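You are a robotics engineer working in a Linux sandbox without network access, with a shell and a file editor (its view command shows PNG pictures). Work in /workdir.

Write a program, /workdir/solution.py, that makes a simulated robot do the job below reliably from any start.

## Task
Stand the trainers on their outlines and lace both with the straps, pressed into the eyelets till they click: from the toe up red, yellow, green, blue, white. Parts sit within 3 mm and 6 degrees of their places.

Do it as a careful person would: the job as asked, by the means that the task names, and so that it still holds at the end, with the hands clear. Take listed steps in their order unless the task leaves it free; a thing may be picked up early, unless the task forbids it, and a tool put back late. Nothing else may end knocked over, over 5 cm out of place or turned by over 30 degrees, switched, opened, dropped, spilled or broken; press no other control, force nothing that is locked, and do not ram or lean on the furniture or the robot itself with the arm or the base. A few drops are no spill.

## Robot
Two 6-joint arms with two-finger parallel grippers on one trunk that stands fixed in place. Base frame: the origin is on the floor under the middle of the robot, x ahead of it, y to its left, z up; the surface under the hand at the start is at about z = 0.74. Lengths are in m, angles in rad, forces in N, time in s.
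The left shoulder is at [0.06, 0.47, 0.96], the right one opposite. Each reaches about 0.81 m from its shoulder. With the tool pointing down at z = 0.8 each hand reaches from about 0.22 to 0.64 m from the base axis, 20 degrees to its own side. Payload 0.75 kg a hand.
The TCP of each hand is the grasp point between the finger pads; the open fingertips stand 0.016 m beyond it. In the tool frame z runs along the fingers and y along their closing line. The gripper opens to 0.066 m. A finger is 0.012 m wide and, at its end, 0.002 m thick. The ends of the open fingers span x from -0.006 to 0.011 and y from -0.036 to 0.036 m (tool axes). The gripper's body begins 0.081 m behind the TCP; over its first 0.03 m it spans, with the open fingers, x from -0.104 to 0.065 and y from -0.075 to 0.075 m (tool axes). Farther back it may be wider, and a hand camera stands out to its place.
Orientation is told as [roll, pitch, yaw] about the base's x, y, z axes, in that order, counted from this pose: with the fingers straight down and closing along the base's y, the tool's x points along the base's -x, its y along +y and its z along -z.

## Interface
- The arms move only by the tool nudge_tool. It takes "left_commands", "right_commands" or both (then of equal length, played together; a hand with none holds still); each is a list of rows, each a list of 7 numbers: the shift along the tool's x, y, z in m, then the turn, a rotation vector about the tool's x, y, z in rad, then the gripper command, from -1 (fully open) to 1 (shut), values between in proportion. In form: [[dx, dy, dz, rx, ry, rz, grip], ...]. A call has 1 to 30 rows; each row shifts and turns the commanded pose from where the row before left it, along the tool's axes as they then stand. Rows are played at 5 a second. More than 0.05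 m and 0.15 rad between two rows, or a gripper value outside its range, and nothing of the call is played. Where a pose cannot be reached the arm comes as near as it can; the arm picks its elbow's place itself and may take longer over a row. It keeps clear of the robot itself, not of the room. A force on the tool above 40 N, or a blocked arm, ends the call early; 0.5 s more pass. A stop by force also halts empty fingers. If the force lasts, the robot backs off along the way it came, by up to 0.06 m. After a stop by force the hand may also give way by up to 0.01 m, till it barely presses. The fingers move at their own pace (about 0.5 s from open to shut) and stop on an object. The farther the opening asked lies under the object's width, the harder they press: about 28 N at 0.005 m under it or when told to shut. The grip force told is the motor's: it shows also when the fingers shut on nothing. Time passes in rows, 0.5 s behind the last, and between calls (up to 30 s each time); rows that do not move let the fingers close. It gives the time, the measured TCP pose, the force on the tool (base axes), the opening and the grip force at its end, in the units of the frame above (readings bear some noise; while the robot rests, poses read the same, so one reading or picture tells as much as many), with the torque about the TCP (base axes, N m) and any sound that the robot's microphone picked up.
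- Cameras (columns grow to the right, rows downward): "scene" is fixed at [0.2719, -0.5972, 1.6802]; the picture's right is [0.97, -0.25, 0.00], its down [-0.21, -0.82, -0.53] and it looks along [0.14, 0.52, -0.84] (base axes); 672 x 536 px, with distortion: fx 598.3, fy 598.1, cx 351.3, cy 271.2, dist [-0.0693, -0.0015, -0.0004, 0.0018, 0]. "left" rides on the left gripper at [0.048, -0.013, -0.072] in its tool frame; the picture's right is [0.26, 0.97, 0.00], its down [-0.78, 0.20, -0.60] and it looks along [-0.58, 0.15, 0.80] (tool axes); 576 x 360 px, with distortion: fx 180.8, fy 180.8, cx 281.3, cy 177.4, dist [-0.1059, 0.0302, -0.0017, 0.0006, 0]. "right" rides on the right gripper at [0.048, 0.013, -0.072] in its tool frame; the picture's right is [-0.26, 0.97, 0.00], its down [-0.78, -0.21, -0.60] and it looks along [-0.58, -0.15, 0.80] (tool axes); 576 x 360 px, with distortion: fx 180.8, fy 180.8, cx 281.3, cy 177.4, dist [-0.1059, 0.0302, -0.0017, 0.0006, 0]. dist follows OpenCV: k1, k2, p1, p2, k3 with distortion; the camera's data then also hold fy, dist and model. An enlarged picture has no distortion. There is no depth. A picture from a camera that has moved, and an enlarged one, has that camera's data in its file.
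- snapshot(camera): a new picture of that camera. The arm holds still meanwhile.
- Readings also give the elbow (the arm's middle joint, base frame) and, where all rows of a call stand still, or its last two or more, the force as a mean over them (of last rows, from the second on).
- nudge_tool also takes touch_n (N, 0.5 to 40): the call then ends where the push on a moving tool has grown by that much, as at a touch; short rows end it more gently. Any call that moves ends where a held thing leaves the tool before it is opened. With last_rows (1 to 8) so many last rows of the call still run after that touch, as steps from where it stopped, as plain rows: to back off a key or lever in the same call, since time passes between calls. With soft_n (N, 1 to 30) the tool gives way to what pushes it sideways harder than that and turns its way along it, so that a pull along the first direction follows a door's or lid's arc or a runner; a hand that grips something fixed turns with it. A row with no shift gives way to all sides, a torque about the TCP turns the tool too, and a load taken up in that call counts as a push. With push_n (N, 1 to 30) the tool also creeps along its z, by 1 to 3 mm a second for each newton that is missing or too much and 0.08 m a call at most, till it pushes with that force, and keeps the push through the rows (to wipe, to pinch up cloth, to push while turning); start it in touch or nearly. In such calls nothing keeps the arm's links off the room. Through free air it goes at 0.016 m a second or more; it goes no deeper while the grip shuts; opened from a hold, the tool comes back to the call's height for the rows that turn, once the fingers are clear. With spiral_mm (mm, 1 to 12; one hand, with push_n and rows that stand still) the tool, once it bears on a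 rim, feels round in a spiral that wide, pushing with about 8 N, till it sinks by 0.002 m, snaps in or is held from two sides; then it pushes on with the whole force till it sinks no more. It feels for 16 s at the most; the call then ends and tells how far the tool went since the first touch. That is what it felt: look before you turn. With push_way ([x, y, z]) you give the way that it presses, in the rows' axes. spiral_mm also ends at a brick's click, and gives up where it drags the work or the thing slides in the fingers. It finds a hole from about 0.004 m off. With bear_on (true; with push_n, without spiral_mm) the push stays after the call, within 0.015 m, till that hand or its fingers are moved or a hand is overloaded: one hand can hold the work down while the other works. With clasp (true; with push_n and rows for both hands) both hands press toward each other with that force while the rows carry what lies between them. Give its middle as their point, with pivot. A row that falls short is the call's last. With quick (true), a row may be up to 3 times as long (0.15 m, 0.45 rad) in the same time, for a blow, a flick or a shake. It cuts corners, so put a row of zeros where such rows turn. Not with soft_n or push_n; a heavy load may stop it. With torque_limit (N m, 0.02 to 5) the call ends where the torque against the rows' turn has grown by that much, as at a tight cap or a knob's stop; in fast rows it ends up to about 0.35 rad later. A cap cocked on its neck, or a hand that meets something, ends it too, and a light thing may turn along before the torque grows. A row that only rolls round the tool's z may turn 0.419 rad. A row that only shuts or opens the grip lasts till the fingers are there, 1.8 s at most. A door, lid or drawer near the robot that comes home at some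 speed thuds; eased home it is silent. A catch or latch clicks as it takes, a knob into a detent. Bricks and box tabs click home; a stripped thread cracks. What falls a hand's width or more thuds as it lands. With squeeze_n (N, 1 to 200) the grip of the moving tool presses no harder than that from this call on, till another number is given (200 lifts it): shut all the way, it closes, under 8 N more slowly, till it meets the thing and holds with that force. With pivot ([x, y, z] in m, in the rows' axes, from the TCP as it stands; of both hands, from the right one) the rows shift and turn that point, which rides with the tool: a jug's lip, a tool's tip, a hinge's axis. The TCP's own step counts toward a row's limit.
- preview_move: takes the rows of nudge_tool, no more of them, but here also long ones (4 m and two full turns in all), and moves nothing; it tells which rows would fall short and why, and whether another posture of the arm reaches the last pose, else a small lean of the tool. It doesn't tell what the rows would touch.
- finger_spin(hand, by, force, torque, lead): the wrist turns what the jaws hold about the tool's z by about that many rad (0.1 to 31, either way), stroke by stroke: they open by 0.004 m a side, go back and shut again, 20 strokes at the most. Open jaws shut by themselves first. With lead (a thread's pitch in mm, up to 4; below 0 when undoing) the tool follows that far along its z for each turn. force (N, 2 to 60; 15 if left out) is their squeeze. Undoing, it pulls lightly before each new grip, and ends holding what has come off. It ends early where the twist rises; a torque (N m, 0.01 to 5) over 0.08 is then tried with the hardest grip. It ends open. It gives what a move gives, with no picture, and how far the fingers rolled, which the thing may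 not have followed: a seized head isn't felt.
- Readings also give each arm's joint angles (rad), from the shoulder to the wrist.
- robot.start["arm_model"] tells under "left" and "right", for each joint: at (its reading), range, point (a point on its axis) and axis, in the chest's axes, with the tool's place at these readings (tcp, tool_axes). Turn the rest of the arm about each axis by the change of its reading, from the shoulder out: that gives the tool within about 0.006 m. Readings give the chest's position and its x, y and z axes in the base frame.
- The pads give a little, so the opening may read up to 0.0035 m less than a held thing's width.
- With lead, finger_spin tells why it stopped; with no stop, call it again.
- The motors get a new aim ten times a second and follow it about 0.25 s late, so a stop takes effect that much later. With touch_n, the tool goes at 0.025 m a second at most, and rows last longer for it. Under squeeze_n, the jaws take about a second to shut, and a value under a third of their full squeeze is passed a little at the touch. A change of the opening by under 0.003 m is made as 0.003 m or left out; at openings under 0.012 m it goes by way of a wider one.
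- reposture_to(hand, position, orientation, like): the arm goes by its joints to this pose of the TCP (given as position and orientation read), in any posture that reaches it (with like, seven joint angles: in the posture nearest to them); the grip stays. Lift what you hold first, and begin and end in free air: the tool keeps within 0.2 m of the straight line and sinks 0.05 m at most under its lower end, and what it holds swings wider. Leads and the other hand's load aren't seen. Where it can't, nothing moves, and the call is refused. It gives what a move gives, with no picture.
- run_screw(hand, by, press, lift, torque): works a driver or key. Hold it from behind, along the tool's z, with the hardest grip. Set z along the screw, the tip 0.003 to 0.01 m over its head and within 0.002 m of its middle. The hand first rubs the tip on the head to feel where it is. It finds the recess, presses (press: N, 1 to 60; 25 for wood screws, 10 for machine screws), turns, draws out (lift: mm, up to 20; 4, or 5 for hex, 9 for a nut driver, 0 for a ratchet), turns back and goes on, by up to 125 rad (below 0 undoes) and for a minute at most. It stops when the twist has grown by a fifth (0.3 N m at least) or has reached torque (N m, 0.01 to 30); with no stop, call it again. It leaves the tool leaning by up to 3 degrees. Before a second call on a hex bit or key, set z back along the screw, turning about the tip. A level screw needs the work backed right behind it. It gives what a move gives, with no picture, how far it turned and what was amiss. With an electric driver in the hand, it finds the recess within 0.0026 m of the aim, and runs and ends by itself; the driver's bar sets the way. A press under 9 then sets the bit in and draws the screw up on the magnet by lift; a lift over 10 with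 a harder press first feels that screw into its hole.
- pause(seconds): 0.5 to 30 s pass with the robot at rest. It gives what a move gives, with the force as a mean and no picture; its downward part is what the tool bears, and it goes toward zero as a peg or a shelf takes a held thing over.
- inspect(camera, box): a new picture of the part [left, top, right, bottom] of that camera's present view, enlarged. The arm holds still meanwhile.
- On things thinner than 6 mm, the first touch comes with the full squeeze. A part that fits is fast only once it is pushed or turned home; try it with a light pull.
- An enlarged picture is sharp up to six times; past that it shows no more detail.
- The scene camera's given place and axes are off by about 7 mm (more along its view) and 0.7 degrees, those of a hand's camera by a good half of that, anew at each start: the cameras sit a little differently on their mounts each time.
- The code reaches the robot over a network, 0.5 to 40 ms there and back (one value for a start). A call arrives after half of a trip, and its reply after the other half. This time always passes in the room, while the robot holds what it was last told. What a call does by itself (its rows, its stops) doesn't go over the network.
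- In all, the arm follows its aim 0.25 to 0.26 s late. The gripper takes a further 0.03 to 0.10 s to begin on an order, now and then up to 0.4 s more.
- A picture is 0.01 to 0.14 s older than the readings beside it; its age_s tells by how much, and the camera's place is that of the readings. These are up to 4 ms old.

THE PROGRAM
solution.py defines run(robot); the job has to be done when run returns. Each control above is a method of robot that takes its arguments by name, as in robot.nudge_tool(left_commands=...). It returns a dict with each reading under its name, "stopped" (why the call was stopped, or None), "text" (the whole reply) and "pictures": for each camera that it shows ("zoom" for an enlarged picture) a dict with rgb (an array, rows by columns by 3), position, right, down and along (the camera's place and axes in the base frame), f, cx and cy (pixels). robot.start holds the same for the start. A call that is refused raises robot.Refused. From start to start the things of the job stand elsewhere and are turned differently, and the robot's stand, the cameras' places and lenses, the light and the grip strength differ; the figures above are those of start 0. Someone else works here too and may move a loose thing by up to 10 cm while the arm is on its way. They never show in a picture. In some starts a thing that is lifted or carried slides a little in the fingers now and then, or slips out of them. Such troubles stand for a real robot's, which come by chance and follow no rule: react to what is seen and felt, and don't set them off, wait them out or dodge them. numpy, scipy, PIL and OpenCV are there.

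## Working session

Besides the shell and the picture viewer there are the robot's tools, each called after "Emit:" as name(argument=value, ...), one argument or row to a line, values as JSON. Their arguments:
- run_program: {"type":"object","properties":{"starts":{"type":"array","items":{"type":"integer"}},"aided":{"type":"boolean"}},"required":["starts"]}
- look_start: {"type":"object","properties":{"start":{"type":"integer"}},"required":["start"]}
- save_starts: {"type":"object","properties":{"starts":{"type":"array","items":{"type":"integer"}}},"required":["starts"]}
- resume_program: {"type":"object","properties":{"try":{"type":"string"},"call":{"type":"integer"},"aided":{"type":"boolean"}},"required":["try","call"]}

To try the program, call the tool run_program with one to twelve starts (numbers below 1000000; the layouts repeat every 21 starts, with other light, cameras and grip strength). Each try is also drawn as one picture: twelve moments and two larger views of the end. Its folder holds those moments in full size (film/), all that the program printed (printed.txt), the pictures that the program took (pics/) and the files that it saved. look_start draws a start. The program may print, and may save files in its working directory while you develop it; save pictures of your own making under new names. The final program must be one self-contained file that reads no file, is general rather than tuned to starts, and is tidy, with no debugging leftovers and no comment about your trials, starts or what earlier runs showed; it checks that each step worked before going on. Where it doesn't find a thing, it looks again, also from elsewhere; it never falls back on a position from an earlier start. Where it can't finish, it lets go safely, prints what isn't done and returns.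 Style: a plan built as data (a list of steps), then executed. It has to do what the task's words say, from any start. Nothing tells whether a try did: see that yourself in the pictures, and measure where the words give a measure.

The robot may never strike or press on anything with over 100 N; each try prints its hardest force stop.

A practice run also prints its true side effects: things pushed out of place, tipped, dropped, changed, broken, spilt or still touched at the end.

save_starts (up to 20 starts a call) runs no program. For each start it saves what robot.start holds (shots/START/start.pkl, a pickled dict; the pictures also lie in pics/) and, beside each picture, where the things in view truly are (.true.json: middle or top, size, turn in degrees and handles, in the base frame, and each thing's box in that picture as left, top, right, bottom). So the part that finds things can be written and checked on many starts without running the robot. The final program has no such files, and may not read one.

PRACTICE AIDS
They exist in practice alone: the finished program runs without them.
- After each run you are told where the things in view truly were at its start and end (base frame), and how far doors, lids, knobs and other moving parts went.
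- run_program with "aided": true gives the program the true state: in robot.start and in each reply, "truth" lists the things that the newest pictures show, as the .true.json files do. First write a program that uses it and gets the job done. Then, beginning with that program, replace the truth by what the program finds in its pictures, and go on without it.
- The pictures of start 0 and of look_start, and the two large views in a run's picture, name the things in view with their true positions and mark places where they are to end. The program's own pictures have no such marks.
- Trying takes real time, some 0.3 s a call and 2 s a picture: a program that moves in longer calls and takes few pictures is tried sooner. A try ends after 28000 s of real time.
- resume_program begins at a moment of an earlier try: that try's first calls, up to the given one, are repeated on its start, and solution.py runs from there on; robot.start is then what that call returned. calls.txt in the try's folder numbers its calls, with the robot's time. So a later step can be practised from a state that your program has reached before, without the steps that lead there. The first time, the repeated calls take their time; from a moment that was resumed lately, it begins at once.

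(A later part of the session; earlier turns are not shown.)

```bash
cd /workdir; cat src/70_trainer.py src/75_grasps.py
```

```text
# ---------------------------------------------------------------- trainers

class Trainer:
    """One trainer, its outline, and the arm on its side, in whose eyes both are known."""

    def __init__(self, cell, arm):
        self.cell, self.arm = cell, arm
        self.name = "right trainer" if arm.side > 0 else "left trainer"
        self.eyelets, self.outline = Eyelets(arm.side > 0), Outline(arm.side > 0)
        self.middle = self.eyelets.points.mean(0)
        self.pose = self.place = self.place_in_scene = self.outline_fits = self.grasp = None
        self.seats = {colour: flat(*pair.mean(0) + Z * SEAT_HEIGHT, 90 * DEG)
                      for colour, pair in zip(COLOURS, self.eyelets.pairs)}
        self.laced = []

    def find_outline(self):
        """Measure the outline from several sides, which also calibrates the arm."""
        guess, fits = self.cell.board @ shift(Y * self.arm.side * OUTLINES_APART / 2), []
        in_scene, inward = guess, -self.arm.side * DEG
        for reach in (0.012, 0.004):
            in_scene = Fit(self.cell.scene, self.outline, "paint", in_scene,
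                           spread([8, 8, 0.1], [0.1, 0.1, 3]), reach, 0.05).pose
        for tilt, azimuth, distance, roll in ((25, 40, 0.25, 70), (35, 35, 0.27, 0), (30, 10, 0.33, -40),
                                              (45, 0, 0.3, 0), (40, 20, 0.33, 30), (50, 10, 0.27, -20)):
            if not self.arm.view(guess[:3, 3], tilt * DEG, azimuth * inward, distance, roll * inward, 24 * DEG):
                continue
            picture = self.arm.look(carry(guess, self.outline.points), 0.025)
            fit = Fit(picture, self.outline, "paint", guess, spread(20, 4), 0.03, 0.05)
            fit = Fit(picture, self.outline, "paint", fit.pose, spread(20, 4), 0.008, 0.05)
            if fit.support > 0.75 and fit.count > 80:
                fits.append(fit)
                guess = learn_offsets(self.arm, fits, [])
            if len(fits) == 4:
                break
        if len(fits) < 2:
            raise Failed(f"the outline of the {self.name} was not seen")
        self.place, self.place_in_scene, self.outline_fits = guess, in_scene, fits

    def fit(self, picture, guess, doubt):
        """Fit the eyelets that the straps laced so far leave in view."""
        for colour in self.laced:
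            picture.hide(STRAPS[colour], guess @ self.seats[colour])
        return fit_eyelets(picture, self.eyelets, guess, doubt)

    def track(self, guess, doubt=spread(5, 3)):
        """The trainer's pose by its eyelets, if it is still about where it was."""
        fit = self.fit(self.arm.look(carry(guess, self.eyelets.points), 0.016), guess, doubt)
        return fit if fit.support > 0.7 - 0.03 * len(self.laced) and fit.count > 100 - 16 * len(self.laced) else None

    def find(self):
        """Find the trainer afresh: where it last was, else by the scene camera, else by looking round."""
        def beside(x, y):
            return shift(Z * (TABLE - BOARD)) @ self.place @ shift([x, self.arm.side * y, 0])

        def hints():
            yield self.pose
            for afresh in (False, True):
                yield spot_eyelets(self.cell.survey(afresh), self.eyelets,
                                   carry(beside(0, 0.14), self.middle), 0.19)
            for x, y in ((0, 0.14), (-0.12, 0.14), (0, 0), (0, 0.26), (-0.12, 0.26)):
                yield beside(x, y)

        def guesses(near):
            if self.laced:
                yield self.pose
            for radius in (0.075, 0.15):
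                yield find_eyelets(self.arm.look(near, radius), self.eyelets, near, radius + 0.04)

        for hint in hints():
            if hint is None:
                continue
            near = carry(hint, self.middle)
            if not self.arm.view(near, 35 * DEG, np.clip(yaw_of(hint), -40 * DEG, 40 * DEG), 0.19):
                continue
            for guess in guesses(near):
                is_own = guess is not None and self.arm.side * between(self.place, guess)[1] > -0.06
                fit = self.track(guess, spread(10, 8)) if is_own else None
                if fit:
                    self.pose = fit.pose
                    return fit
        raise Failed(f"the {self.name} was not found")

    @property
    def to_scene(self):
        """What turns a pose as this arm knows it into one as the scene camera sees it."""
        return self.place_in_scene @ inverse(self.place)

    def is_home(self):
        """Whether it stands flat between its pegs, which leave it under 2 mm of play."""
        off = between(self.place, self.pose)
        return (np.hypot(*off[:2]) < 8 * MM and abs(off[2]) < 6 * MM
                and np.hypot(*off[3:5]) < 1.7 * DEG and abs(off[5]) < 3 * DEG)

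    def view(self):
        """Bring the camera over the straps; False if it cannot get there."""
        self.arm.set_opening(FULL_OPENING)
        return self.arm.view(carry(self.pose, self.middle), 25 * DEG, 0, 0.15)

    def way_home(self):
        """The shift that would set it in the very middle of its outline."""
        return (carry(self.place, self.middle) - carry(self.pose, self.middle)) * [1, 1, 0]

    def take(self):
        """Pinch the nearer eyelet flap over the trainer's middle; False if it had moved."""
        arm = self.arm
        grasps = [frame(downward(tilt * DEG, 0), Y, [0.014, arm.side * 0.0297, 0.096]) for tilt in (30, 20, 10, 40)]
        self.grasp = min(grasps, key=lambda grasp: sum(
            arm.strain(shift(Z * height) @ where @ grasp) for where in (self.pose, self.place) for height in (0, 0.06)))
        arm.set_opening(0.027)
        for back, go in ((0.04, arm.travel), (0.026, arm.move), (0.016, arm.move)):
            go(self.pose @ self.grasp @ shift(-Z * back))
            fit = self.track(self.pose)
            if not fit:
                return False
            self.pose = fit.pose
            if back < 0.03 and np.hypot(*between(self.pose @ self.grasp, arm.tip)[:2]) < 2 * MM:
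                break
        arm.move(self.pose @ self.grasp @ shift(Z * MM), stride=0.004, learn=False)
        arm.work_fingers(0)
        fit = self.track(self.pose)
        if not fit or not 0.0145 < arm.opening < 0.024:
            return False
        self.pose = fit.pose
        off = between(self.pose @ self.grasp, arm.tip)
        return abs(off[0]) < 6 * MM and off[2] > -4 * MM

    def carry_to(self, where, stride=0.012, **options):
        """Move the held trainer to a pose and see how it sits then; False if it has slipped."""
        arm = self.arm
        held = inverse(arm.tip) @ self.pose
        arm.move(where @ inverse(held), stride=stride, **options)
        fit = self.track(arm.tip @ held, spread(5, 5)) if arm.opening > 0.012 else None
        if fit:
            self.pose = fit.pose
        return fit is not None

    def set_down(self):
        """Lift the held trainer over the pegs and lower it between them; False if it slipped."""
        over = 0.052
        level = flat(*self.pose[:2, 3], BOARD + over, yaw_of(self.pose))
        if not (self.carry_to(shift(Z * 0.02) @ self.pose, 0.006) and self.carry_to(level)
                and self.carry_to(shift(Z * over) @ self.place, 0.02)):
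            return False
        for x, y in ((-0.5, 0), (-0.5, 3), (-0.5, -3), (-3.5, 0), (2.5, 0)):
            aim = self.place @ shift([x * MM, y * MM, 0])
            for height in (0.044, 0.038, 0.033, 0.028):
                if not self.carry_to(shift(Z * height) @ aim, 0.004):
                    return False
                off = between(aim, self.pose)
                if np.hypot(*off[:2]) < 1.3 * MM and abs(off[5]) < 0.4 * DEG:
                    break
            if not self.carry_to(shift(-Z * 0.006) @ aim, 0.005, learn=False):
                return False
            if between(self.place, self.pose)[2] < 6 * MM:
                return True
            if not self.carry_to(shift(Z * over) @ self.place, 0.008):
                return False
        return False

    def let_go(self):
        arm = self.arm
        arm.rest()
        arm.work_fingers(0.027)
        arm.ease(-0.035 * arm.tip[:3, 2], 0.012)

    def measure(self):
        """Find the outline and the trainer, and calibrate the arm by both."""
        self.find_outline()
        fit = self.find()
        self.place = learn_offsets(self.arm, self.outline_fits, [fit])
        self.pose = self.arm.tip @ self.arm.mount @ inverse(fit.picture.pose) @ fit.pose

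    def stand(self):
        """Stand the trainer on its outline."""
        for _ in range(4):
            self.arm.set_opening(FULL_OPENING)
            self.find()
            if self.is_home():
                return
            lag = self.arm.lag.copy()
            if self.take():
                self.set_down()
            self.arm.lag = lag
            self.let_go()
        raise Failed(f"the {self.name} is not on its outline")


# ------------------------------------------------------------------ grasps

class Grasp:
    """Where the tip goes in a strap's axes, and where it sits once the fingers have shut.

    A grasp that laces can carry the strap straight into the eyelets; with any
    other the strap is first laid where such a grasp is possible.
    """

    def __init__(self, held, width, laces=False, cost=0.0, askew=(0, 0)):
        self.held, self.width, self.laces, self.cost = held, width, laces, cost
        yaw, roll = askew
        self.tip = pose(rot(Y * yaw) @ held[:3, :3] @ rot(X * roll), held[:3, 3])


def slanted(slant, flip):
    """A tip that closes along a strap, slanted from over it toward its side, and its pad's points in millimetres."""
    low = 4.95 * abs(np.cos(slant)) - 4.07
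    tip = frame([0, -np.sin(slant), -np.cos(slant)], flip * X, [0, low * MM, 0])
    back, across = np.mgrid[0:12:25j, 0:1:41j].reshape(2, -1)
    pad = np.c_[(9.9 + 0.538 * back) * across - 4.95 - 0.339 * back, 0 * back, -back]
    return tip, carry(tip, pad * MM).T / MM


def by_the_ends(slant, flip):
    """Pinch the block's ends just above the band."""
    tip, (_, y, z) = slanted(slant, flip)
    band = 6.6 + 1.7 * np.sqrt(np.maximum(1 - (y / 3.23) ** 2, 0))
    return shift(Z * MM * ((band - z)[abs(y) < 3.23].max() + 0.2)) @ tip


def by_the_pin(x, slant, flip):
    """Pinch a pin of a lying strap just under its head."""
    tip, (_, y, z) = slanted(slant, flip)
    return shift([x, 0, -MM * (z[abs(y) < 3.9].max() + 0.3)]) @ tip


def across_the_block(down, closing, lean):
    """Pinch two long faces of the block, leaning along the strap."""
    depth = 4.07 - 4.95 * abs(np.sin(lean)) if down[1] else 1.5
    return frame(down * np.cos(lean) + X * np.sin(lean), closing,
                 BLOCK + MM * (down * depth + X * 2.5 * np.sin(lean)))


def by_the_band(end, flip, lean):
    """Pinch the band of a lying strap between the block and a head."""
    slope = rot(Y * end * 12 * DEG)
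    return frame(slope @ [np.sin(lean), -np.cos(lean), 0], flip * slope[:, 2],
                 MM * np.array([15 * end, 4.95 * abs(np.sin(lean)) - 4.07, 5.5]))


def all_grasps(colour):
    length, width, height = 2 * BLOCK_HALF
    grasps = [Grasp(by_the_ends(slant * DEG, flip), length, True, cost) for slant, flip, cost in (
        (54, 1, 0), (50, 1, 0.01), (60, 1, 0.02), (46, 1, 0.03), (66, 1, 0.1), (54, -1, 0.15), (46, -1, 0.2))]
    for flip in (1, -1):
        plain = [(by_the_ends(slant * DEG, flip), length, 0.0008 * abs(slant - 75))
                 for slant in (0, 25, 44, 54, 66, 78, 90, 102)]
        for lean in (0, -15, 15, -28, 28, -38, 38, -46, 46):
            plain += [(across_the_block(-Y, flip * Z, lean * DEG), height, 0.0008 * abs(lean)),
                      (across_the_block(-Z, flip * Y, lean * DEG), width, 0.0008 * abs(lean)),
                      (across_the_block(Z, flip * Y, lean * DEG), width, 0.0008 * abs(lean))]
        plain += [(by_the_band(end, flip, lean * DEG), 3.4 * MM, 0.15 + 0.002 * abs(lean))
                  for end in (1, -1) for lean in (0, -12, 12)]
        plain += [(by_the_pin(end * PIN_SPAN[colour] / 2, slant * DEG, flip), 2.9 * MM, 0.15 + 0.001 * abs(slant - 95))
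                  for end in (1, -1) for slant in (60, 70, 90, 105, 120, 135)]
        grasps += [Grasp(held, size, False, 0.3 + cost + (abs(yaw) + 1.5 * abs(roll)) / 100,
                         (yaw * DEG, roll * DEG))
                   for held, size, cost in plain for yaw in (0, -15, 15) for roll in (0, -10, 10)]
    return grasps


GRASPS = {colour: all_grasps(colour) for colour in COLOURS}
FORKS = [Grasp(frame(-Z, flip * Y, Z * 2.2 * MM), 2 * BLOCK_HALF[1]) for flip in (1, -1)]
HALF_TURN = pose(rot(Z * np.pi))
PLAY = 0.01


def finger_corners(opening, backs):
    """The corners of both fingers at these distances behind their ends."""
    return np.vstack([lump[4:] for back in backs for lump in finger_solid(opening, back).lumps])


REACHING = np.vstack([HAND, finger_corners(0.026, (0.035, 0.05, 0.065, 0.08))])
FINGER_ENDS = {width: finger_corners(width + PLAY, (0, 0.005, 0.01, 0.016, 0.024, 0.035))
               for width in {grasp.width for grasp in GRASPS[COLOURS[0]]}}
```

```bash
cd /workdir; cat src/80_strap.py
```

```text
# ------------------------------------------------------------------ straps

class Strap:
    """One strap on its way from the table into its trainer's eyelets."""

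    def __init__(self, trainer, colour):
        self.trainer, self.colour, self.arm, self.cell = trainer, colour, trainer.arm, trainer.cell
        self.name = f"{colour} strap of the {trainer.name}"
        self.solid, self.row = STRAPS[colour], COLOURS.index(colour)
        self.pose = self.held = self.kerbs = self.lever_way = None
        self.across = OUTLINES_APART / 2
        self.disturbed, self.jams, self.tried, self.clicks_before = False, 0, [], 0
        self.eyelets_seen = self.eyelets_missing = False

    @property
    def seat(self):
        """The strap's pose once it has clicked in."""
        return self.trainer.pose @ self.trainer.seats[self.colour]

    @property
    def rests(self):
        return FALLEN if self.disturbed else RESTS

    # Finding it

    def is_fair_game(self, strap):
        """Whether a place is within this arm's share of the table; only what fell can be on the board."""
        x, y, z = between(self.trainer.place, strap)[:3] * [1, self.arm.side, 1]
        on_board = abs(x) < 0.17 and y < 0.06
        return y > -(self.across if z < 0.035 else 0.06) and x < 0.24 and (self.disturbed or not on_board)

    def is_over_trainer(self):
        return self.pose is not None and (abs(between(self.trainer.place, self.pose)[:3] - 0.13 * Z)
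                                          < [0.17, 0.07, 0.095]).all()

    def is_at_seat(self, strap):
        return gap(self.seat, strap) < 6 * MM and min(
            angle(self.seat, end) for end in (strap, strap @ HALF_TURN)) < 14 * DEG

    def is_seated(self):
        """Look whether the strap stands in its eyelets."""
        picture = self.arm.look(carry(self.seat, self.solid.points), 0.015)
        picture.evens_out_light = False
        fit = Fit(picture, SEATED[self.colour], self.colour, self.seat, spread(3, 4), 2 * MM)
        return fit.support > 0.25 and self.is_at_seat(fit.pose)

    def scene_hints(self, afresh):
        """Where the scene camera suggests such a strap, the likeliest first."""
        scene, hints = self.cell.survey(afresh), []
        near = carry(self.trainer.place_in_scene, [-0.05, self.arm.side * 0.17, TABLE - BOARD])
        for score, guesses in spot_straps(scene, self.colour, near, 0.45, self.rests):
            strap = inverse(self.trainer.to_scene) @ guesses[0]
            if self.is_fair_game(strap) and len(hints) < 10:
                score += fit_resting(scene, self.colour, guesses[:3]).support
                score += 0.2 * self.cell.ground.surrounds(guesses[0][:3, 3])
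                outward = self.arm.side * between(self.trainer.place, strap)[1]
                hints.append((score + 3 * min(outward, 0.04), strap[:3, 3]))
        return [place for _, place in sorted(hints, key=lambda hint: -hint[0])]

    def places_to_look(self):
        """Where it last was, where the scene camera suggests, and then all round; with the ways it may rest there."""
        on_trainer = self.seat[:3, 3], TUMBLED
        if self.is_over_trainer():
            yield on_trainer
        if self.pose is None:
            yield from ((place, self.rests) for place in self.scene_hints(False)[:1])
        else:
            yield np.r_[self.pose[:2, 3], TABLE], self.rests
        yield from ((place, self.rests) for place in self.scene_hints(True)[:3])
        if self.disturbed:
            yield on_trainer
        for x, y in ((0.12, 0.18), (0.08, 0.35), (-0.07, 0.33), (-0.07, 0.17), (-0.24, 0.33),
                     (-0.24, 0.15), (-0.25, -0.03), (-0.1, 0), (0.1, 0)):
            yield carry(self.trainer.place, [x, self.arm.side * y, TABLE - BOARD]), self.rests

    def confirm(self, picture, guesses):
        """Take a closer look at what may be the strap; True if it is."""
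        if self.jams and gap(guesses[0], self.pose) < 0.03:
            guesses = guesses + [turned(self.pose, -X * roll * DEG) for roll in (0, 12, 25)]
        fit = fit_resting(picture, self.colour, guesses, self.disturbed)
        if fit.support < 0.4:
            return False
        picture = self.arm.look(fit.pose[:3, 3], 0.05)
        fit = fit_resting(picture, self.colour, [fit.pose], self.disturbed)
        if fit.support < 0.6 or fit.count < 60 or not has_ends(picture, self.colour, fit.pose):
            return False
        self.pose, self.kerbs = fit.pose, Kerbs(picture, fit.pose[:3, 3])
        return True

    def seek_near(self, place, rests):
        """Look down on a place; True if the strap is there or thereabouts."""
        away = place - self.arm.shoulder
        if not self.arm.view(place, 10 * DEG, np.arctan2(away[1], away[0]), 0.2, lead=10 * DEG):
            return False
        for radius in (0.05, 0.14):
            picture = self.arm.look(place, radius)
            for _, guesses in spot_straps(picture, self.colour, place, radius + 0.04, rests)[:4]:
                if self.is_fair_game(guesses[0]) and self.confirm(picture, guesses):
                    return True
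        return False

    def find(self):
        """Find the strap, on this arm's half of the table if it is there."""
        if self.is_over_trainer() and self.trainer.view() and self.is_seated():
            self.pose = self.seat
            return
        for across in (self.across, 0.18):
            self.across = across
            if any(self.seek_near(*spot) for spot in self.places_to_look()):
                return
        raise Failed(f"the {self.name} was not found")

    def track(self):
        """Measure the resting strap again from close by; False if it is no longer there."""
        picture = self.arm.look(carry(self.pose, self.solid.points), 0.012)
        block = carry(self.pose, BLOCK)
        moved = picture.project(block) + slide(picture, self.solid, self.colour, self.pose, 0.009)[0]
        guess = shift(picture.on_level([moved], block[2])[0] - block) @ self.pose
        fit = fit_resting(picture, self.colour, [guess], self.disturbed)
        if fit.support < 0.5:
            return False
        self.pose = fit.pose
        return True

    # Taking it

    def trouble(self, tip):
        """How badly the hand would sit at a pose: near the arm's limits, or deep in what may stand there."""
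        if tip[2, 2] > -np.cos(57 * DEG):
            return np.inf
        strain = self.arm.strain(tip) + self.arm.strain(tip @ shift(-Z * 0.045))
        if strain == np.inf:
            return strain
        points = carry(self.trainer.to_scene @ tip, REACHING)
        room = points[:, 2] - TABLE - self.cell.ground.height(points)
        return 0.15 * strain + 10 * np.maximum(0.008 - room, 0).sum()

    def lacing_strain(self, held):
        return sum(self.arm.strain(shift(Z * height) @ self.seat @ held) for height in (0, 0.03))

    def lacing_grasps(self):
        """The grasps that can set this strap into its eyelets, each with its cost."""
        costs = {grasp: grasp.cost + 0.3 * self.lacing_strain(grasp.held) for grasp in GRASPS[self.colour]
                 if grasp.laces}
        return {grasp: cost for grasp, cost in costs.items() if cost < np.inf}

    def cheapest_free(self, options):
        """Of options (cost, tip, ...), the cheapest at which the arm keeps clear of the robot itself."""
        blocked = []
        for option in sorted((option for option in options if option[0] < np.inf), key=lambda option: option[0]):
            tip = option[1]
            if len(blocked) < 40 and not any(gap(tip, other) < 0.02 and angle(tip, other) < 0.25 for other in blocked):
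                if self.arm.is_free(tip @ shift(-Z * 0.045), shift(-Z * 0.003) @ tip):
                    return option
                blocked.append(tip)
        raise Failed(f"the {self.name} is out of reach")

    def rolls(self, strap, held):
        """Poses of the tip that roll a jammed strap a little farther over, as far as the hand can go."""
        most = min(16 * DEG, 55 * DEG + np.arcsin(strap[2, 1]))
        tips = (turned(strap, -X * roll) @ held for roll in np.linspace(0, most, 9)[1:])
        return list(takewhile(lambda tip: self.trouble(tip) < np.inf, tips))

    def lever_cost(self, strap, grasp):
        """How ill a fork suits: it should roll the strap over the rack, always the same way, within reach."""
        cost = -0.1 * len(self.rolls(strap, grasp.tip))
        if self.lever_way is not None:
            return cost - 2 - 2 * (self.lever_way @ strap[:3, 1] > 0)
        ahead = carry(strap, lattice([-0.03, 0.008, 0], [0.03, 0.03, 0], 0.004))
        return (cost - 2 - 3 * (self.kerbs.inside(ahead) > 0).mean()
                + min(self.trouble(turned(strap, -X * 40 * DEG) @ grasp.tip), 1))

    def choose_grasp(self):
        """The best grasp; the strap's pose is turned end for end if that suits it."""
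        def option(strap, grasp, cost):
            tip = strap @ grasp.tip
            cost += self.trouble(tip)
            if cost < np.inf:
                cost += 0.5 * sum(gap(tip, other) < 0.01 and angle(tip, other) < 25 * DEG for other in self.tried)
                if grasp in FORKS:
                    cost += self.lever_cost(strap, grasp)
                elif self.kerbs and strap[2, 3] < TABLE + 0.011:
                    intrusion = self.kerbs.intrusion(carry(tip, FINGER_ENDS[grasp.width]))
                    cost += np.interp(intrusion / MM, [-2.5, 1.5, 14], [0, 0.8, 25])
            return cost, tip, strap, grasp

        costs = self.lacing_grasps()
        if not self.is_at_seat(self.pose):
            costs |= {grasp: grasp.cost for grasp in GRASPS[self.colour] if not grasp.laces}
        if self.jams and self.is_on_rack() and self.pose[2, 2] > 0.72:
            costs |= dict.fromkeys(FORKS, 0.0)
        ends = [self.seat] if self.is_at_seat(self.pose) else [self.pose, self.pose @ HALF_TURN]
        _, _, self.pose, grasp = self.cheapest_free(option(strap, *entry) for strap in ends for entry in costs.items())
        return grasp

    def pinch(self, grasp):
        """Close in on the strap and shut the fingers on it; False if that did not work."""
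        arm = self.arm
        arm.set_opening(grasp.width + PLAY)
        for back, go in ((0.045, arm.travel), (0.024, arm.move), (0.013, arm.move), (0.009, arm.move)):
            target = self.pose @ grasp.tip @ shift(-Z * back)
            if not arm.reaches(target):
                return False
            go(target)
            if not self.track():
                return False
            miss = np.hypot(*between(self.pose @ grasp.tip, arm.tip)[:2])
            if back < 0.02 and miss < 1.6 * MM:
                break
        if miss > 4 * MM:
            return False
        target = shift(-Z * MM) @ self.pose @ grasp.tip @ shift(Z * 0.5 * MM)
        arm.follow(arm.line(target, 0.004), rest=1, learn=False)
        arm.work_fingers(0)
        self.held = grasp.held
        return arm.holds() and grasp.width - 3 * MM < arm.opening < max(grasp.width + 1.5 * MM, 8.5 * MM)

    def check_hold(self, doubt=spread([0.5, 1, 1], [4, 1.5, 1.5]), also=()):
        """See how the strap sits in the fingers; the picture, or None if it has gone."""
        arm = self.arm
        self.pose = arm.tip @ inverse(self.held)
        if not arm.holds():
            return None
        picture = arm.look(np.vstack([carry(self.pose, self.solid.points), *also]), 0.008)
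        picture.evens_out_light = False
        fit = fit_held(picture, self.colour, self.pose, doubt)
        if fit.support > 0.4:
            self.pose = fit.pose
            self.held = inverse(self.pose) @ arm.tip
        picture.hide(self.solid, self.pose)
        return picture

    def is_on_rack(self):
        return -0.006 < self.pose[2, 3] - RACK < 0.012

    def lift(self):
        """Pull gently upward for as long as the strap comes along; False if it is jammed or has gone."""
        arm = self.arm
        if self.is_over_trainer():
            arm.ease(0.01 * unit(self.pose[:3, 2] * [1, 1, 0] + 0.5 * Z), 0.004)
        for _ in range(5):
            rise = arm.ease(Z * min(0.03 + 0.003 * self.jams, 0.045), 0.008)
            if rise < 0.004 or not arm.holds():
                break
            if rise > 0.02:
                return self.check_hold(spread([1, 2, 2], [8, 3, 3])) is not None
        self.jams += self.is_on_rack()
        return False

    def lever(self):
        """Roll the hand and push the block sideways, within the arm's limit, till the strap gives a little."""
        arm, self.lever_way = self.arm, self.pose[:3, 1]
        tips = self.rolls(self.pose, inverse(self.pose) @ arm.tip) or [arm.tip]
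        arm.follow([arm.joints_for(tip) for tip in tips], rest=1, learn=False)
        way, aim, start, force = unit(self.pose[:3, :3] @ [0, 1, -0.15]), arm.aim, arm.tip, 8.0
        for _ in range(10):
            if arm.play([aim + arm.leads_for(way * force, arm.joints)] * 2)["stopped"]:
                force *= 0.8
            else:
                arm.note(arm.robot.pause(seconds=0.5 + force / 8))
                force = min(force + np.clip(0.6 * (35 - np.linalg.norm(arm.force)), -6, 7), 36)
            if gap(arm.tip, start) > 0.006 or not arm.holds():
                break
        arm.rest()

    def take(self):
        """Pinch the strap and, unless it stands in its eyelets, lift it; False if that did not work."""
        grasp = self.choose_grasp()
        tip = self.pose @ grasp.tip
        if not self.pinch(grasp):
            self.tried.append(tip)
            return False
        self.disturbed = True
        if grasp in FORKS and self.jams > 1:
            self.lever()
        return self.is_at_seat(self.pose) or self.lift()

    def ways_to_lay(self, place, yaw):
        """Poses in which the held strap can be left, each with a toll: on its side, or about to keel over."""
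        turns = [(toll, flat(*place, yaw) @ pose(rot(X * roll * DEG)) @ end)
                 for roll, toll in ((90, 0), (55, 0.3), (125, 0.3), (30, 0.4)) for end in (np.eye(4), HALF_TURN)]
        anyhow = frame(-Z, heading(yaw), place) @ inverse(self.held)
        for toll, strap in turns + [(2.0, anyhow)]:
            lowest = min(carry(strap, self.solid.points)[:, 2].min(), (strap @ self.held)[2, 3])
            yield toll, shift(Z * (TABLE - lowest)) @ strap

    def places_aside(self):
        """Ways to leave the held strap on bare table, where it can be taken for lacing."""
        grasps = self.lacing_grasps()
        for x, y in lattice([-0.28, 0.03], [-0.02, 0.24], 0.036):
            place = carry(self.trainer.place, [x, self.arm.side * y, 0]) * [1, 1, 0]
            around = carry(self.trainer.to_scene, place + np.vstack([circle(12) * r for r in (0.015, 0.03, 0.045)]))
            clutter = 30 * self.cell.ground.height(around).mean()
            for yaw in np.arange(0, 360, 20) * DEG if clutter < 0.5 else ():
                lying = flat(*place, yaw) @ LYING
                cost = clutter + 0.1 * np.hypot(x + 0.1, y - 0.13) + min(
                    cost + self.trouble(end @ grasp.tip)
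                    for grasp, cost in grasps.items() for end in (lying, lying @ HALF_TURN))
                for toll, strap in self.ways_to_lay(place, yaw) if cost < np.inf else ():
                    yield cost + toll + self.trouble(strap @ self.held), strap @ self.held, strap

    def put_aside(self):
        """Leave the held strap where it can be taken for lacing; whether its pose is still known."""
        arm = self.arm
        _, _, strap = self.cheapest_free(self.places_aside())
        arm.travel(shift(Z * 0.02) @ strap @ self.held)
        self.jams, self.tried, self.kerbs, self.lever_way = 0, [], None, None
        if self.check_hold() is None:
            return False
        arm.follow(arm.line(shift(-Z * MM) @ strap @ self.held, 0.005), rest=1, learn=False)
        self.pose = arm.tip @ inverse(self.held)
        self.pose[2, 3] = strap[2, 3]
        arm.release()
        return abs(strap[2, 1]) > 0.98 and abs(strap[2, 0]) < 0.03

    # Lacing it

    def is_fit_to_lace(self):
        """Whether the strap is held squarely, by its block's ends, with the eyelets to come in view."""
        slant = np.arctan2(-self.held[1, 2], -self.held[2, 2])
        return (38 * DEG < slant < 69 * DEG and abs(self.held[0, 1]) > np.cos(10 * DEG)
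                and self.arm.opening > 0.012 and self.lacing_strain(self.held) < np.inf)

    def measure(self):
        """See the held strap and the eyelets together; its shift and turn from its seat, or None."""
        trainer = self.trainer
        picture = self.check_hold(also=carry(trainer.pose, trainer.eyelets.pairs[self.row:self.row + 3]))
        if picture is None:
            return None
        fit = trainer.fit(picture, trainer.pose, spread(4, 0.7))
        self.eyelets_seen = fit.support > 0.55 and fit.count > 20 and between(trainer.place, fit.pose)[2] < 8 * MM
        if self.eyelets_seen:
            trainer.pose, self.eyelets_missing = fit.pose, False
        return between(self.seat, self.pose)

    def lead_to(self, before, above, go=None, **options):
        """Move the held strap to a place before and above its seat, in millimetres, and measure."""
        (go or self.arm.move)(self.seat @ shift(MM * np.array([0, before, above])) @ self.held, **options)
        return self.measure()

    def line_up(self):
        """Bring the pins to just over the eyelets; False if the strap has gone or sits badly."""
        for before, above in ((4, 17), (0, 12), (0, 11), (0, 10.5), (0, 10)):
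            off = self.lead_to(before, above, stride=0.004)
            if off is None or not self.is_fit_to_lace():
                return False
            if self.eyelets_seen and np.hypot(*off[:2]) < 1.3 * MM and abs(off[5]) < 1.5 * DEG:
                break
        return not self.eyelets_missing

    @property
    def clicks(self):
        """1 once this strap has clicked in, -1 if another one has popped out instead."""
        return self.arm.clicks - self.clicks_before

    def press(self, hardest):
        """Push the threaded strap straight down, harder and harder, till something is heard."""
        arm = self.arm
        aim, start, leads = arm.aim, arm.tip, arm.leads_for(-Z, arm.joints)
        for force in range(4, hardest + 1, 4):
            if self.clicks or gap(arm.tip, start) > 5 * MM:
                break
            if arm.play([aim + force * leads] * 2)["stopped"]:
                break
        arm.rest()

    def withstands_pull(self, aside):
        """Try the strap with a light pull, up and aside, and ease off again if it stays in."""
        start = self.arm.tip
        self.arm.ease(Z * 0.008 + aside, 0.004)
        off = self.measure()
        if off is not None and self.eyelets_seen:
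            fast = off[2] < (3 if self.clicks > 0 else 0.7) * MM
        else:
            fast = self.clicks > 0
        if fast:
            self.arm.ease(-Z * (max((self.arm.tip - start)[2, 3], 0) + MM), 0.004)
            self.measure()
        return fast

    def fasten(self, hardest):
        """Press the threaded strap home, try it and let go; False, with the strap drawn out, if it is not fast.

        The last strap also serves to draw the trainer into the middle of its outline.
        """
        trainer, aside = self.trainer, np.zeros(3)
        self.press(hardest)
        for _ in range(4):
            if not self.withstands_pull(aside):
                self.arm.ease(Z * 0.008, 0.004)
                return False
            if len(trainer.laced) < len(COLOURS) - 1 or np.linalg.norm(trainer.way_home()) < 1.3 * MM:
                break
            aside = 0.5 * aside + trainer.way_home()
        self.arm.release()
        return True

    def thread(self):
        """Lower the pins into the eyelets and fasten the strap; False if that did not work."""
        self.clicks_before = self.arm.clicks
        if self.is_at_seat(self.pose) and self.fasten(24):
            return True
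        self.eyelets_missing = True
        if self.lead_to(12, 26, self.arm.travel) is None:
            return False
        for hardest in (16, 20, 24, 24, 28):
            if not self.line_up() or self.clicks < 0:
                return False
            self.clicks_before = self.arm.clicks
            off = self.lead_to(0, -1.5, stride=0.003, learn=False)
            if off is None:
                return False
            threaded = np.hypot(*off[:2]) < 2.6 * MM and off[2] < 4 * MM and abs(off[3]) < 8 * DEG
            if self.fasten(hardest if threaded else 0):
                return True
        return False

    def lace(self):
        """Take the strap, set it into its eyelets and press it home; it is laid aside if another one pops out."""
        known = False
        for _ in range(14):
            if not known:
                self.find()
            taken = self.take()
            if taken and self.is_fit_to_lace() and self.thread():
                self.trainer.laced.append(self.colour)
                return
            known = False
            if taken and self.arm.holds():
                known = self.put_aside()
                if self.eyelets_missing:
                    self.eyelets_missing = known = False
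                    self.trainer.stand()
            if self.arm.grip == 1:
                self.arm.release()
            if self.cell.has_popped():
                return
        raise Failed(f"the {self.name} is not laced")
```

```bash
cd /workdir; cat src/90_main.py; cat dev/e6.py dev/e20.py; cat tmp/lg.sh tmp/choose2.py
```

```text
# ----------------------------------------------------------------- the job

class Cell:
    """The robot and what it knows of the table; its public methods are the steps of the plan."""

    def __init__(self, robot):
        self.robot = robot
        self.arms = {name: Arm(robot, name) for name in SIDES}
        self.trainers = {"left": Trainer(self, self.arms["right"]),
                         "right": Trainer(self, self.arms["left"])}
        self.straps = {(side, colour): Strap(self.trainers[side], colour) for side in SIDES for colour in COLOURS}
        self.scene = self.board = self.ground = None

    def park(self, but=None):
        """Draw the arms back from the table."""
        for _ in range(5):
            moves = [(arm, arm.way_to(arm.parked)) for arm in self.arms.values()
                     if arm is not but and gap(arm.tip, arm.parked) > 0.05]
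            if not moves:
                return
            together(*moves)
        raise Failed("an arm could not be drawn back")

    def survey(self, afresh=True):
        """Look the table over with the scene camera."""
        if afresh or self.scene is None:
            self.park()
            scene = survey(self.robot)
            if self.board is None:
                self.board = spot_board(scene)
            if self.board is None:
                raise Failed("the board was not seen")
            self.scene, self.ground = scene, Ground(scene, self.board)
        return self.scene

    def calibrate(self):
        """Learn where the hands' cameras sit."""
        for y in (0.3, 0.15, 0.36, 0.22):
            unknown = [arm for arm in self.arms.values() if not arm.calibrated]
            for arm in unknown:
                arm.set_opening(FULL_OPENING)
            if unknown:
                together(*[(arm, arm.way_to(frame(-Z, Y, [0.25, arm.side * y, 0.95]))) for arm in unknown])
            for arm in unknown:
                arm.calibrated = find_fingers(arm)
        if not all(arm.calibrated for arm in self.arms.values()):
            raise Failed("the fingertips were not seen")

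    def trainer(self, side):
        """A trainer, with the other arm out of the way."""
        self.park(but=self.trainers[side].arm)
        return self.trainers[side]

    def measure(self, side):
        self.trainer(side).measure()

    def stand(self, side):
        self.trainer(side).stand()

    def has_popped(self):
        """Whether, by the sounds heard, fewer straps are fast than have been laced."""
        return sum(trainer.arm.clicks - len(trainer.laced) for trainer in self.trainers.values()) < 0

    def missing(self, side):
        """The colours that were laced into a trainer but are not seen there."""
        trainer = self.trainer(side)
        if trainer.laced and not trainer.view():
            raise Failed(f"the {trainer.name} cannot be viewed")
        return [colour for colour in COLOURS if colour in trainer.laced and not self.straps[side, colour].is_seated()]

    def mend(self, side):
        """Lace again what is seen to have come out of a trainer; after a pop that leaves no sign, press each strap."""
        trainer, missing = self.trainers[side], self.missing(side)
        for colour in missing + [colour for colour in trainer.laced[::-1] if colour not in missing]:
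            if colour in missing or self.has_popped():
                trainer.laced.remove(colour)
                self.straps[side, colour].lace()

    def lace(self, side, colour):
        """Lace a trainer up to this colour, from the toe; what pops out meanwhile comes first."""
        for _ in range(8):
            for suspect in sorted(SIDES, key=lambda other: other != side):
                if self.has_popped():
                    self.mend(suspect)
            for trainer in self.trainers.values():
                trainer.arm.clicks = len(trainer.laced)
            due = [each for each in COLOURS[:COLOURS.index(colour) + 1] if each not in self.trainer(side).laced]
            if not due:
                return
            self.straps[side, due[0]].lace()
        raise Failed("straps keep popping out")

    def inspect(self, side):
        """See that a trainer is on its outline with all its straps in."""
        trainer = self.trainers[side]
        self.lace(side, COLOURS[-1])
        if self.missing(side):
            self.mend(side)
            raise Failed(f"not all straps are seen in the eyelets of the {trainer.name}")
        if not trainer.is_home():
            raise Failed(f"the {trainer.name} has left its outline")


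SIDES = ("left", "right")
PLAN = [
    ("calibrate",),
    ("survey",),
    *[(action, side) for side in SIDES for action in ("measure", "stand")],
    ("survey",),
    *[("lace", side, colour) for colour in COLOURS for side in SIDES],
    *[("inspect", side) for side in SIDES],
]
ATTEMPTS = 3


def attempt(action, *arguments):
    """Call an action; None if it has worked, else what went wrong."""
    try:
        action(*arguments)
    except Exception as error:
        return str(error) or type(error).__name__
    return None


def carry_out(cell, action, *arguments):
    """Do one step of the plan, letting go after each failure; None if it has worked, else what went wrong."""
    for _ in range(ATTEMPTS):
        problem = attempt(getattr(cell, action), *arguments)
        if problem is None:
            break
        for arm in cell.arms.values():
            attempt(arm.let_go)
    return problem


def run(robot):
    cell, given_up = Cell(robot), set()
    for task in PLAN:
        concerned = set(task[1:2] or SIDES)
        problem = "an earlier step failed" if concerned <= given_up else carry_out(cell, *task)
        if problem:
            given_up |= concerned
            print("Not done:", " ".join(task), "-", problem)
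    problem = carry_out(cell, "park")
    if problem:
        print("Not done: park -", problem)
    elif not given_up:
        print("Both trainers stand on their outlines and are laced.")
import sys,os,copy,ctypes; sys.path.insert(0,'/workdir/dev'); ctypes.CDLL('libc.so.6').mallopt(-3,1<<20)
from hooks import *; from tracer import *
S=load(); instrument_straps(S,*instrument(S))
S.Picture.__getstate__=lambda p:dict(p.__dict__,layers={})
def attach(c,robot):
    c.robot=robot
    for a in c.arms.values(): a.robot=robot
def checkpoint(c,k,task=()):
    robot=c.robot; r=robot.pause(seconds=0.5)
    attach(c,None); pickle.dump((c,k),open(f'ck{k:02d}_call{robot.k}_t{r["t"]:.2f}.pkl','wb')); attach(c,robot)
    print('== checkpoint',k,'call',robot.k,'t',r['t'],*task,flush=True); return r['t']
class Stop(BaseException): pass
def attempt(f,*a):
    import traceback
    try: f(*a)
    except S.Failed as e: print('ATTEMPT FAILED',e); return str(e)
    except Exception as e: print('ATTEMPT Error',traceback.format_exc()[-900:]); return repr(e)
S.attempt=attempt
note=S.Arm.note
def capped(a,r):
    note(a,r)
    if r['t']>LIMIT[0]: raise Stop
S.Arm.note=capped; LIMIT=[1e9]
def resume(robot):
    if robot.start['t']==0: return S.Cell(Rec(robot)),0
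    fs=sorted(glob.glob('/workdir/runs/*/ck*_t*.pkl'),key=lambda f:(round(abs(float(f.split('_t')[-1][:-4])-robot.start['t']),2),f))
    print('resuming from',fs[0],robot.start['t']); c,k=pickle.load(open(fs[0],'rb')); attach(c,Rec(robot)); c.robot.k=int(fs[0].split('call')[1].split('_')[0])
    return c,k
@guarded
def run(robot,upto=99,step_limit=330):
    c,k=resume(robot); t=robot.start['t']
    try:
        for i,task in enumerate(S.PLAN[:upto]):
            if i<k: continue
            LIMIT[0]=t+step_limit; problem=S.carry_out(c,*task)
            if problem:
                print('STEP FAILED',task,problem)
                if task[0]!='inspect': break
            t=checkpoint(c,i+1,task)
    except Stop: print('STEP FAILED: too long',task)
    LIMIT[0]=1e9; c.survey(); import resource; u=resource.getrusage(0); print('RSS MB',u.ru_maxrss//1024,'cpu',u.ru_utime)
from e6 import *
JOBS={1:[('right','green'),('left','white')],4:[('left','blue'),('right','white')],5:[('left','blue'),('right','white')],12:[('left','blue'),('right','white')],
8:[('right','blue'),('left','white')],13:[('left','red'),('right','green'),('left','white')],3:[('left','blue'),('right','white'),('left','white')],15:[('left','red'),('right','white'),('left','white')]}
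class Many(list):
    def __len__(s): return 4
@guarded
def run(robot):
    c,k=resume(robot); n=int(os.getcwd().split('start')[-1])%21; t=robot.start['t']
    if k<7:
        for task in S.PLAN[:7]: S.carry_out(c,*task)
        t=checkpoint(c,7)
    S.Cell.has_popped=lambda c:False
    for i,(side,col) in enumerate(JOBS[n]):
        if k>=8+i: continue
        tr=c.trainer(side); LIMIT[0]=t+220
        if col=='white': tr.laced=Many(tr.laced)
        try: print('RESULT',side,col,attempt(c.straps[side,col].lace))
        except Stop: print('RESULT too long'); break
        t=checkpoint(c,8+i)
    LIMIT[0]=1e9; c.survey()
#!/bin/bash
# lg.sh run from [to] [width]: condensed log
grep -v '^$' /workdir/runs/$1/printed.txt | sed -n "/checkpoint $2 /,/checkpoint ${3:-99} /p" | sed 's/  */ /g; s/\[ /[/g; s/ \]/]/g; s/the force on the tool passed its limit at \([0-9]*\) N (the readings\?/\1N/; s/stopped in row \([0-9]*\) ([a-z]* hand):/stop r\1/; s/; the commanded pose is now the//' | cut -c1-${4:-150}
exec(open('/workdir/tmp/choose.py').read().split('for run in')[0])
def cf(s,options):
    o=sorted((x for x in options if x[0]<np.inf),key=lambda x:x[0]); seen={}
    for c,tip,st,g in o:
        n=gname(S,g); kind=n.split()[0]; seen[kind]=seen.get(kind,0)+1
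        if seen[kind]<=(6 if 'pin' in kind else 2):
            P=S.carry(s.trainer.to_scene@tip,S.REACHING); room=P[:,2]-S.TABLE-s.cell.ground.height(P)
            print(f'{c:.2f} {n} x{g.held[0,3]*1e3:.0f} trouble {s.trouble(tip):.2f} strain {s.arm.strain(tip):.2f} kerb {s.kerbs.intrusion(S.carry(tip,S.FINGER_ENDS[g.width]))*1e3:.1f} hand {np.maximum(.008-room[:len(S.HAND)],0).sum()*10:.2f} n {(room<.008).sum()}')
    g=s.cell.ground; p=(s.trainer.to_scene@s.pose)[:2,3]; i=((p-g.LOW)/g.SPACING).astype(int)
    print((g.heights[i[1]-10:i[1]+20:2,i[0]-20:i[0]+21:2]*100).round().astype(int)); raise Done
S.Strap.cheapest_free=cf
run=sys.argv[1]; R=read_rec(run); f=glob.glob(f'/workdir/runs/{run}/ck{sys.argv[2]}*pkl')[0]
c,k=pickle.load(open(f,'rb')); rob=Rep(R,int(f.split('call')[1].split('_')[0])); c.robot=rob
for a in c.arms.values(): a.robot=rob; a.clicks=0
try: s=c.straps[S.PLAN[k][1:]]; c.trainer(S.PLAN[k][1]); s.lace()
except Done: pass
```

```bash
cd /workdir; python tmp/choose2.py 058_start1 07 2>&1 | tail -45 | cut -c1-160
```

```text
(no output)
```

```bash
cd /workdir; tmp/lg.sh 058_start5 7 99 130 | tail -42; ls runs/058_start1 | grep '^o' | head -60 | tr '\n' ' '
```

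```text
280s note right stop r7 40N F [1.9 -0.1 -2.]
280s ease 42 -> 10.3
282s note right stop r7 the held thing left the tool F [-10.7 -0.7 -1.2]
282s ease 42 -> 41.9
282s lift False w0.0
285s ease 21 -> 28.8
285s is_free False [0.516 -0.379 0.915] yaw-167 up[-0. 0. -1.]
285s is_free False [0.501 -0.383 0.915] yaw-167 up[0.08 0.02 -1.]
285s is_free False [0.486 -0.386 0.915] yaw-167 up[0.17 0.04 -0.98]
285s is_free False [0.469 -0.39 0.915] yaw-167 up[0.25 0.06 -0.97]
285s is_free False [0.451 -0.394 0.915] yaw-167 up[0.33 0.08 -0.94]
285s is_free False [0.432 -0.399 0.915] yaw-167 up[0.41 0.1 -0.91]
285s is_free False [0.411 -0.404 0.915] yaw-167 up[0.49 0.11 -0.87]
285s is_free False [0.386 -0.41 0.915] yaw-167 up[0.56 0.13 -0.82]
285s is_free False [0.357 -0.417 0.915] yaw-167 up[0.63 0.15 -0.77]
285s seek_near False [0.518 -0.363 0.74]
291s scene_hints blue strap of the left trainer [[(0.499), (-0.356)], [(0.394), (-0.529)], [(0.422), (-0.571)]]
299s confirm True sup 0.94/127 [0.498 -0.361 0.761] yaw63 up[0.19 0. 0.98]
 grasp S-fork slant0 lean-0 flip1 askew0 trouble 0.00 kerb -7.2 jams 5
306s track True sup 0.86/131 [5.2 1.1 -45.5] [-1.4 -3.4 -0.7]
307s track True sup 0.89/133 [-0.3 1.1 -23.3] [-0.1 1.3 0.2]
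308s track True sup 0.90/139 [0.6 0.9 -13.4] [-0.6 0.8 0.1]
311s pinch True w7.8
325s lever None w7.8
326s note right stop r1 the held thing left the tool F [-1. -0.8 -0.2]
326s ease 45 -> 3.8
326s lift False w0.0
329s ease 23 -> 21.1
RESULT too long
Traceback (most recent call last):
 File "/workdir/dev/hooks.py", line 65, in g
 try: f(*a,**k)
 ~^^^^^^^^
 File "/workdir/dev/e20.py", line 20, in run
 LIMIT[0]=1e9; c.survey()
 ~~~~~~~~^^
 File "/workdir/tmp/built.py", line 1852, in survey
 self.park()
 ~~~~~~~~~^^
 File "/workdir/tmp/built.py", line 1847, in park
 raise Failed("an arm could not be drawn back")
S.Failed: an arm could not be drawn back
o001_scene.jpg o002_014s_outline.jpg o003_018s_outline.jpg o004_020s_outline.jpg o005_023s_outline.jpg o006_025s_eye100_272.jpg o007_025s_eye51_136.jpg o008_025s_eye57_147.jpg o009_025s_eye100_273.jpg o010_027s_eye100_280.jpg o011_027s_eye48_133.jpg o012_027s_eye57_159.jpg o013_027s_eye100_280.jpg o014_030s_eye5_13.jpg o015_034s_eye99_195.jpg o016_034s_eye76_107.jpg o017_034s_eye48_121.jpg o018_034s_eye99_264.jpg o019_036s_eye98_273.jpg o020_038s_eye96_270.jpg o021_041s_eye98_275.jpg o022_042s_eye96_268.jpg o023_044s_eye96_270.jpg o024_047s_eye96_270.jpg o025_048s_eye96_270.jpg o026_051s_eye95_266.jpg o027_056s_eye100_280.jpg o028_056s_eye47_130.jpg o029_056s_eye57_158.jpg o030_056s_eye100_279.jpg o031_066s_outline.jpg o032_069s_outline.jpg o033_072s_outline.jpg o034_074s_outline.jpg o035_077s_eye100_270.jpg o036_077s_eye61_137.jpg o037_077s_eye54_136.jpg o038_077s_eye100_280.jpg o039_080s_eye100_280.jpg o040_080s_eye45_125.jpg o041_080s_eye59_164.jpg o042_080s_eye100_280.jpg o043_083s_eye99_278.jpg o044_084s_eye98_270.jpg o045_085s_eye97_257.jpg o046_088s_eye89_248.jpg o047_089s_eye88_247.jpg o048_091s_eye87_244.jpg o049_093s_eye89_248.jpg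 o050_094s_eye89_249.jpg o051_096s_eye88_247.jpg o052_099s_eye89_248.jpg o053_104s_eye100_280.jpg o054_104s_eye46_127.jpg o055_104s_eye61_172.jpg o056_104s_eye99_278.jpg o057_scene.jpg o058_119s_green_seek17.jpg o059_119s_green_seek36.jpg o060_119s_green_seek21.jpg 
```

```bash
cd /workdir; cat tmp/calls.py; python tmp/calls.py 058_start5 283 286 1 | cut -c1-330 | head -20; echo ....; python tmp/calls.py 058_start5 326 400 1 | cut -c1-300 | head -24
```

```text
import sys; sys.path.insert(0,'/workdir/dev')
from hooks import *
R=read_rec(sys.argv[1]); t0,t1=float(sys.argv[2]),float(sys.argv[3]); full=len(sys.argv)>4
for i,(n,k,r) in enumerate(R):
    if n!='inspect' and t0<=r.get('t',-1)<=t1:
        a='left' if 'left_commands' in k else 'right'; rows=np.array(k.get(a+'_commands',[[0]*7]))
        print(i,r['t'],a,len(rows),(rows[:,:3].sum(0)*1e3).round(1),'g%.2f'%rows[-1,6],r[a+'_position'],'w',r[a+'_gripper_width'],r[a+'_finger_force'],'F',r[a+'_contact_force'],r.get('heard',''),r['stopped'] or '',r[a+'_joint angles'] if full else '')
        if full: print('    ',[l[:300] for l in r['text'].split('\n') if not l.startswith(('left_','right_','t:','chest'))])
258 283.4 right 1 [0. 0. 0.] g0.36 [0.5284, -0.3583, 0.8292] w 0.0209 0.0 F [10.3, 1.7, -0.8]   [0.187, 1.011, 0.0, 0.784, 0.119, 1.857, -1.187]
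     ["right joints allow a turn about the tool's z of: [4.189, -1.745]", 'stops so far: 18, the hardest at 44 N']
259 284.9 right 5 [  0.3  -3.6 -21. ] g0.36 [0.5433, -0.3588, 0.8538] w 0.0209 0.1 F [-33.8, -5.6, -0.7]   [0.183, 1.073, 0.0, 0.574, 0.119, 1.995, -1.176]
     ["right joints allow a turn about the tool's z of: [4.189, -1.745]", 'stops so far: 18, the hardest at 44 N']
....
301 326.2 right 1 [ 0.3 -0.3 -0.8] g1.00 [0.5258, -0.3757, 0.7898] w 0.0 25.7 F [4.7, -0.3, -1.3]   [0.103, 0.855, 0.0, 1.19, 0.232, 1.41, 2.136]
     ["right joints allow a turn about the tool's z of: [0.873, -5.061]", 'stops so far: 18, the hardest at 44 N']
302 327.1 right 1 [0. 0. 0.] g0.36 [0.5257, -0.3755, 0.7898] w 0.0209 0.0 F [4.4, -0.1, 0.3]   [0.105, 0.855, 0.0, 1.19, 0.234, 1.41, 2.136]
     ["right joints allow a turn about the tool's z of: [0.873, -5.061]", 'stops so far: 18, the hardest at 44 N']
303 328.6 right 5 [  1.6   1.5 -36.7] g0.36 [0.5321, -0.379, 0.8096] w 0.0209 0.0 F [-4.4, 0.9, -7.8]   [0.098, 0.852, 0.0, 1.124, 0.227, 1.491, 2.143]
     ["right joints allow a turn about the tool's z of: [0.873, -5.061]", 'stops so far: 18, the hardest at 44 N']
305 333.8 right 23 [ 23.6 -66.6 -97.6] g0.36 [0.4999, -0.37, 0.929] w 0.0209 0.2 F [16.6, 3.5, -1.4]   [0.213, 0.365, 0.0, 1.511, 0.028, 1.253, -0.009]
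     ["right joints allow a turn about the tool's z of: [2.967, -2.967]", 'stops so far: 18, the hardest at 44 N']
306 338.2 right 30 [ 222.1  392.6 -188.7] g0.36 [0.495, -0.5394, 1.0143] w 0.0209 0.0 F [-20.0, 7.3, -6.8]   [-0.312, 0.429, 0.0, 1.178, 0.353, 1.756, -3.058]
     ['right hand out of reach, approached as far as the arm can: row 19 (row 19: joint 6 at its end (1 is at the shoulder); short by 0.017 m and 0.035 rad)', "right joints allow a turn about the tool's z of: [6.109, 0.0]", 'stops so far: 18, the hardest at 44 N']
307 338.9 right 7 [ 58.9 120.6 -17.2] g0.36 [0.4952, -0.5407, 1.0144] w 0.0209 0.0 F [-19.7, 7.8, -6.3]   [-0.312, 0.429, 0.0, 1.175, 0.347, 1.756, -3.058]
     ['right hand out of reach, approached as far as the arm can: row 1 (row 1: joint 6 at its end (1 is at the shoulder); short by 0.027 m and 0.087 rad)', "right joints allow a turn about the tool's z of: [6.109, 0.0]", 'stops so far: 18, the hardest at 44 N']
308 341.0 right 30 [ 170.3 -307.7  -31.3] g0.36 [0.5821, -0.3571, 1.118] w 0.0209 0.1 F [-12.2, -2.2, -4.1]   [0.077, 0.74, 0.0, 0.269, 0.401, 1.946, -2.803]
     ['right hand out of reach, approached as far as the arm can: row 7 (row 7: the arm is stretched; short by 0.017 m and 0.017 rad)', "right joints allow a turn about the tool's z of: [5.76, -0.175]", 'stops so far: 18, the hardest at 44 N']
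309 343.4 right 15 [-178.2  291.    35.5] g0.36 [0.3835, -0.4301, 1.0164] w 0.0209 0.1 F [15.4, -1.2, 1.6]   [-0.166, -0.126, 0.0, 1.939, 0.496, 1.358, -3.054]
     ['right hand out of reach, approached as far as the arm can: row 8 (row 8: joint 6 at its end (1 is at the shoulder); short by 0.019 m and 0.035 rad)', "right joints allow a turn about the tool's z of: [6.109, 0.0]", 'stops so far: 18, the hardest at 44 N']
310 346.7 right 30 [-11.3 -17.9  -2.1] g0.36 [0.5512, -0.2698, 1.1885] w 0.0209 0.0 F [-15.9, -2.9, -9.9]   [0.227, 0.606, 0.0, 0.305, 0.452, 1.824, -2.904]
     ['right hand out of reach, approached as far as the arm can: row 12 (row 12: the arm is stretched; short by 0.027 m and 0.052 rad)', "right joints allow a turn about the tool's z of: [5.934, -0.175]", 'stops so far: 18, the hardest at 44 N']
311 347.6 right 2 [0. 0. 0.] g0.36 [0.5516, -0.2699, 1.1903] w 0.0209 0.0 F [-12.7, -2.0, -6.0]   [0.227, 0.613, 0.0, 0.284, 0.452, 1.831, -2.902]
     ["right joints allow a turn about the tool's z of: [5.934, -0.175]", 'stops so far: 18, the hardest at 44 N']
312 349.0 right 30 [ 135.3 -355.2 -131.3] g0.36 [0.4935, -0.2472, 1.1979] w 0.0209 0.1 F [24.0, 6.5, 16.9]   [0.3, 0.283, 0.0, 0.829, 0.44, 1.625, -3.06]
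     ['right hand out of reach, approached as far as the arm can: row 4 (row 4: joint 6 at its end (1 is at the shoulder); short by 0.024 m and 0.052 rad)', "right joints allow a turn about the tool's z of: [6.109, 0.0]", 'stops so far: 18, the hardest at 44 N']
313 352.3 right 17 [-151.1  335.2  121.3] g0.36 [0.2365, -0.4692, 0.9424] w 0.0209 0.1 F [0.0, 1.9, 7.4]   [-0.421, -0.545, 0.0, 2.525, 0.396, 1.241, -3.053]
     ['right hand out of reach, approached as far as the arm can: row 14 (row 14: joint 6 at its end (1 is at the shoulder); short by 0.037 m and 0.07 rad)', "right joints allow a turn about the tool's z of: [6.109, 0.0]", 'stops so far: 18, the hardest at 44 N']
```

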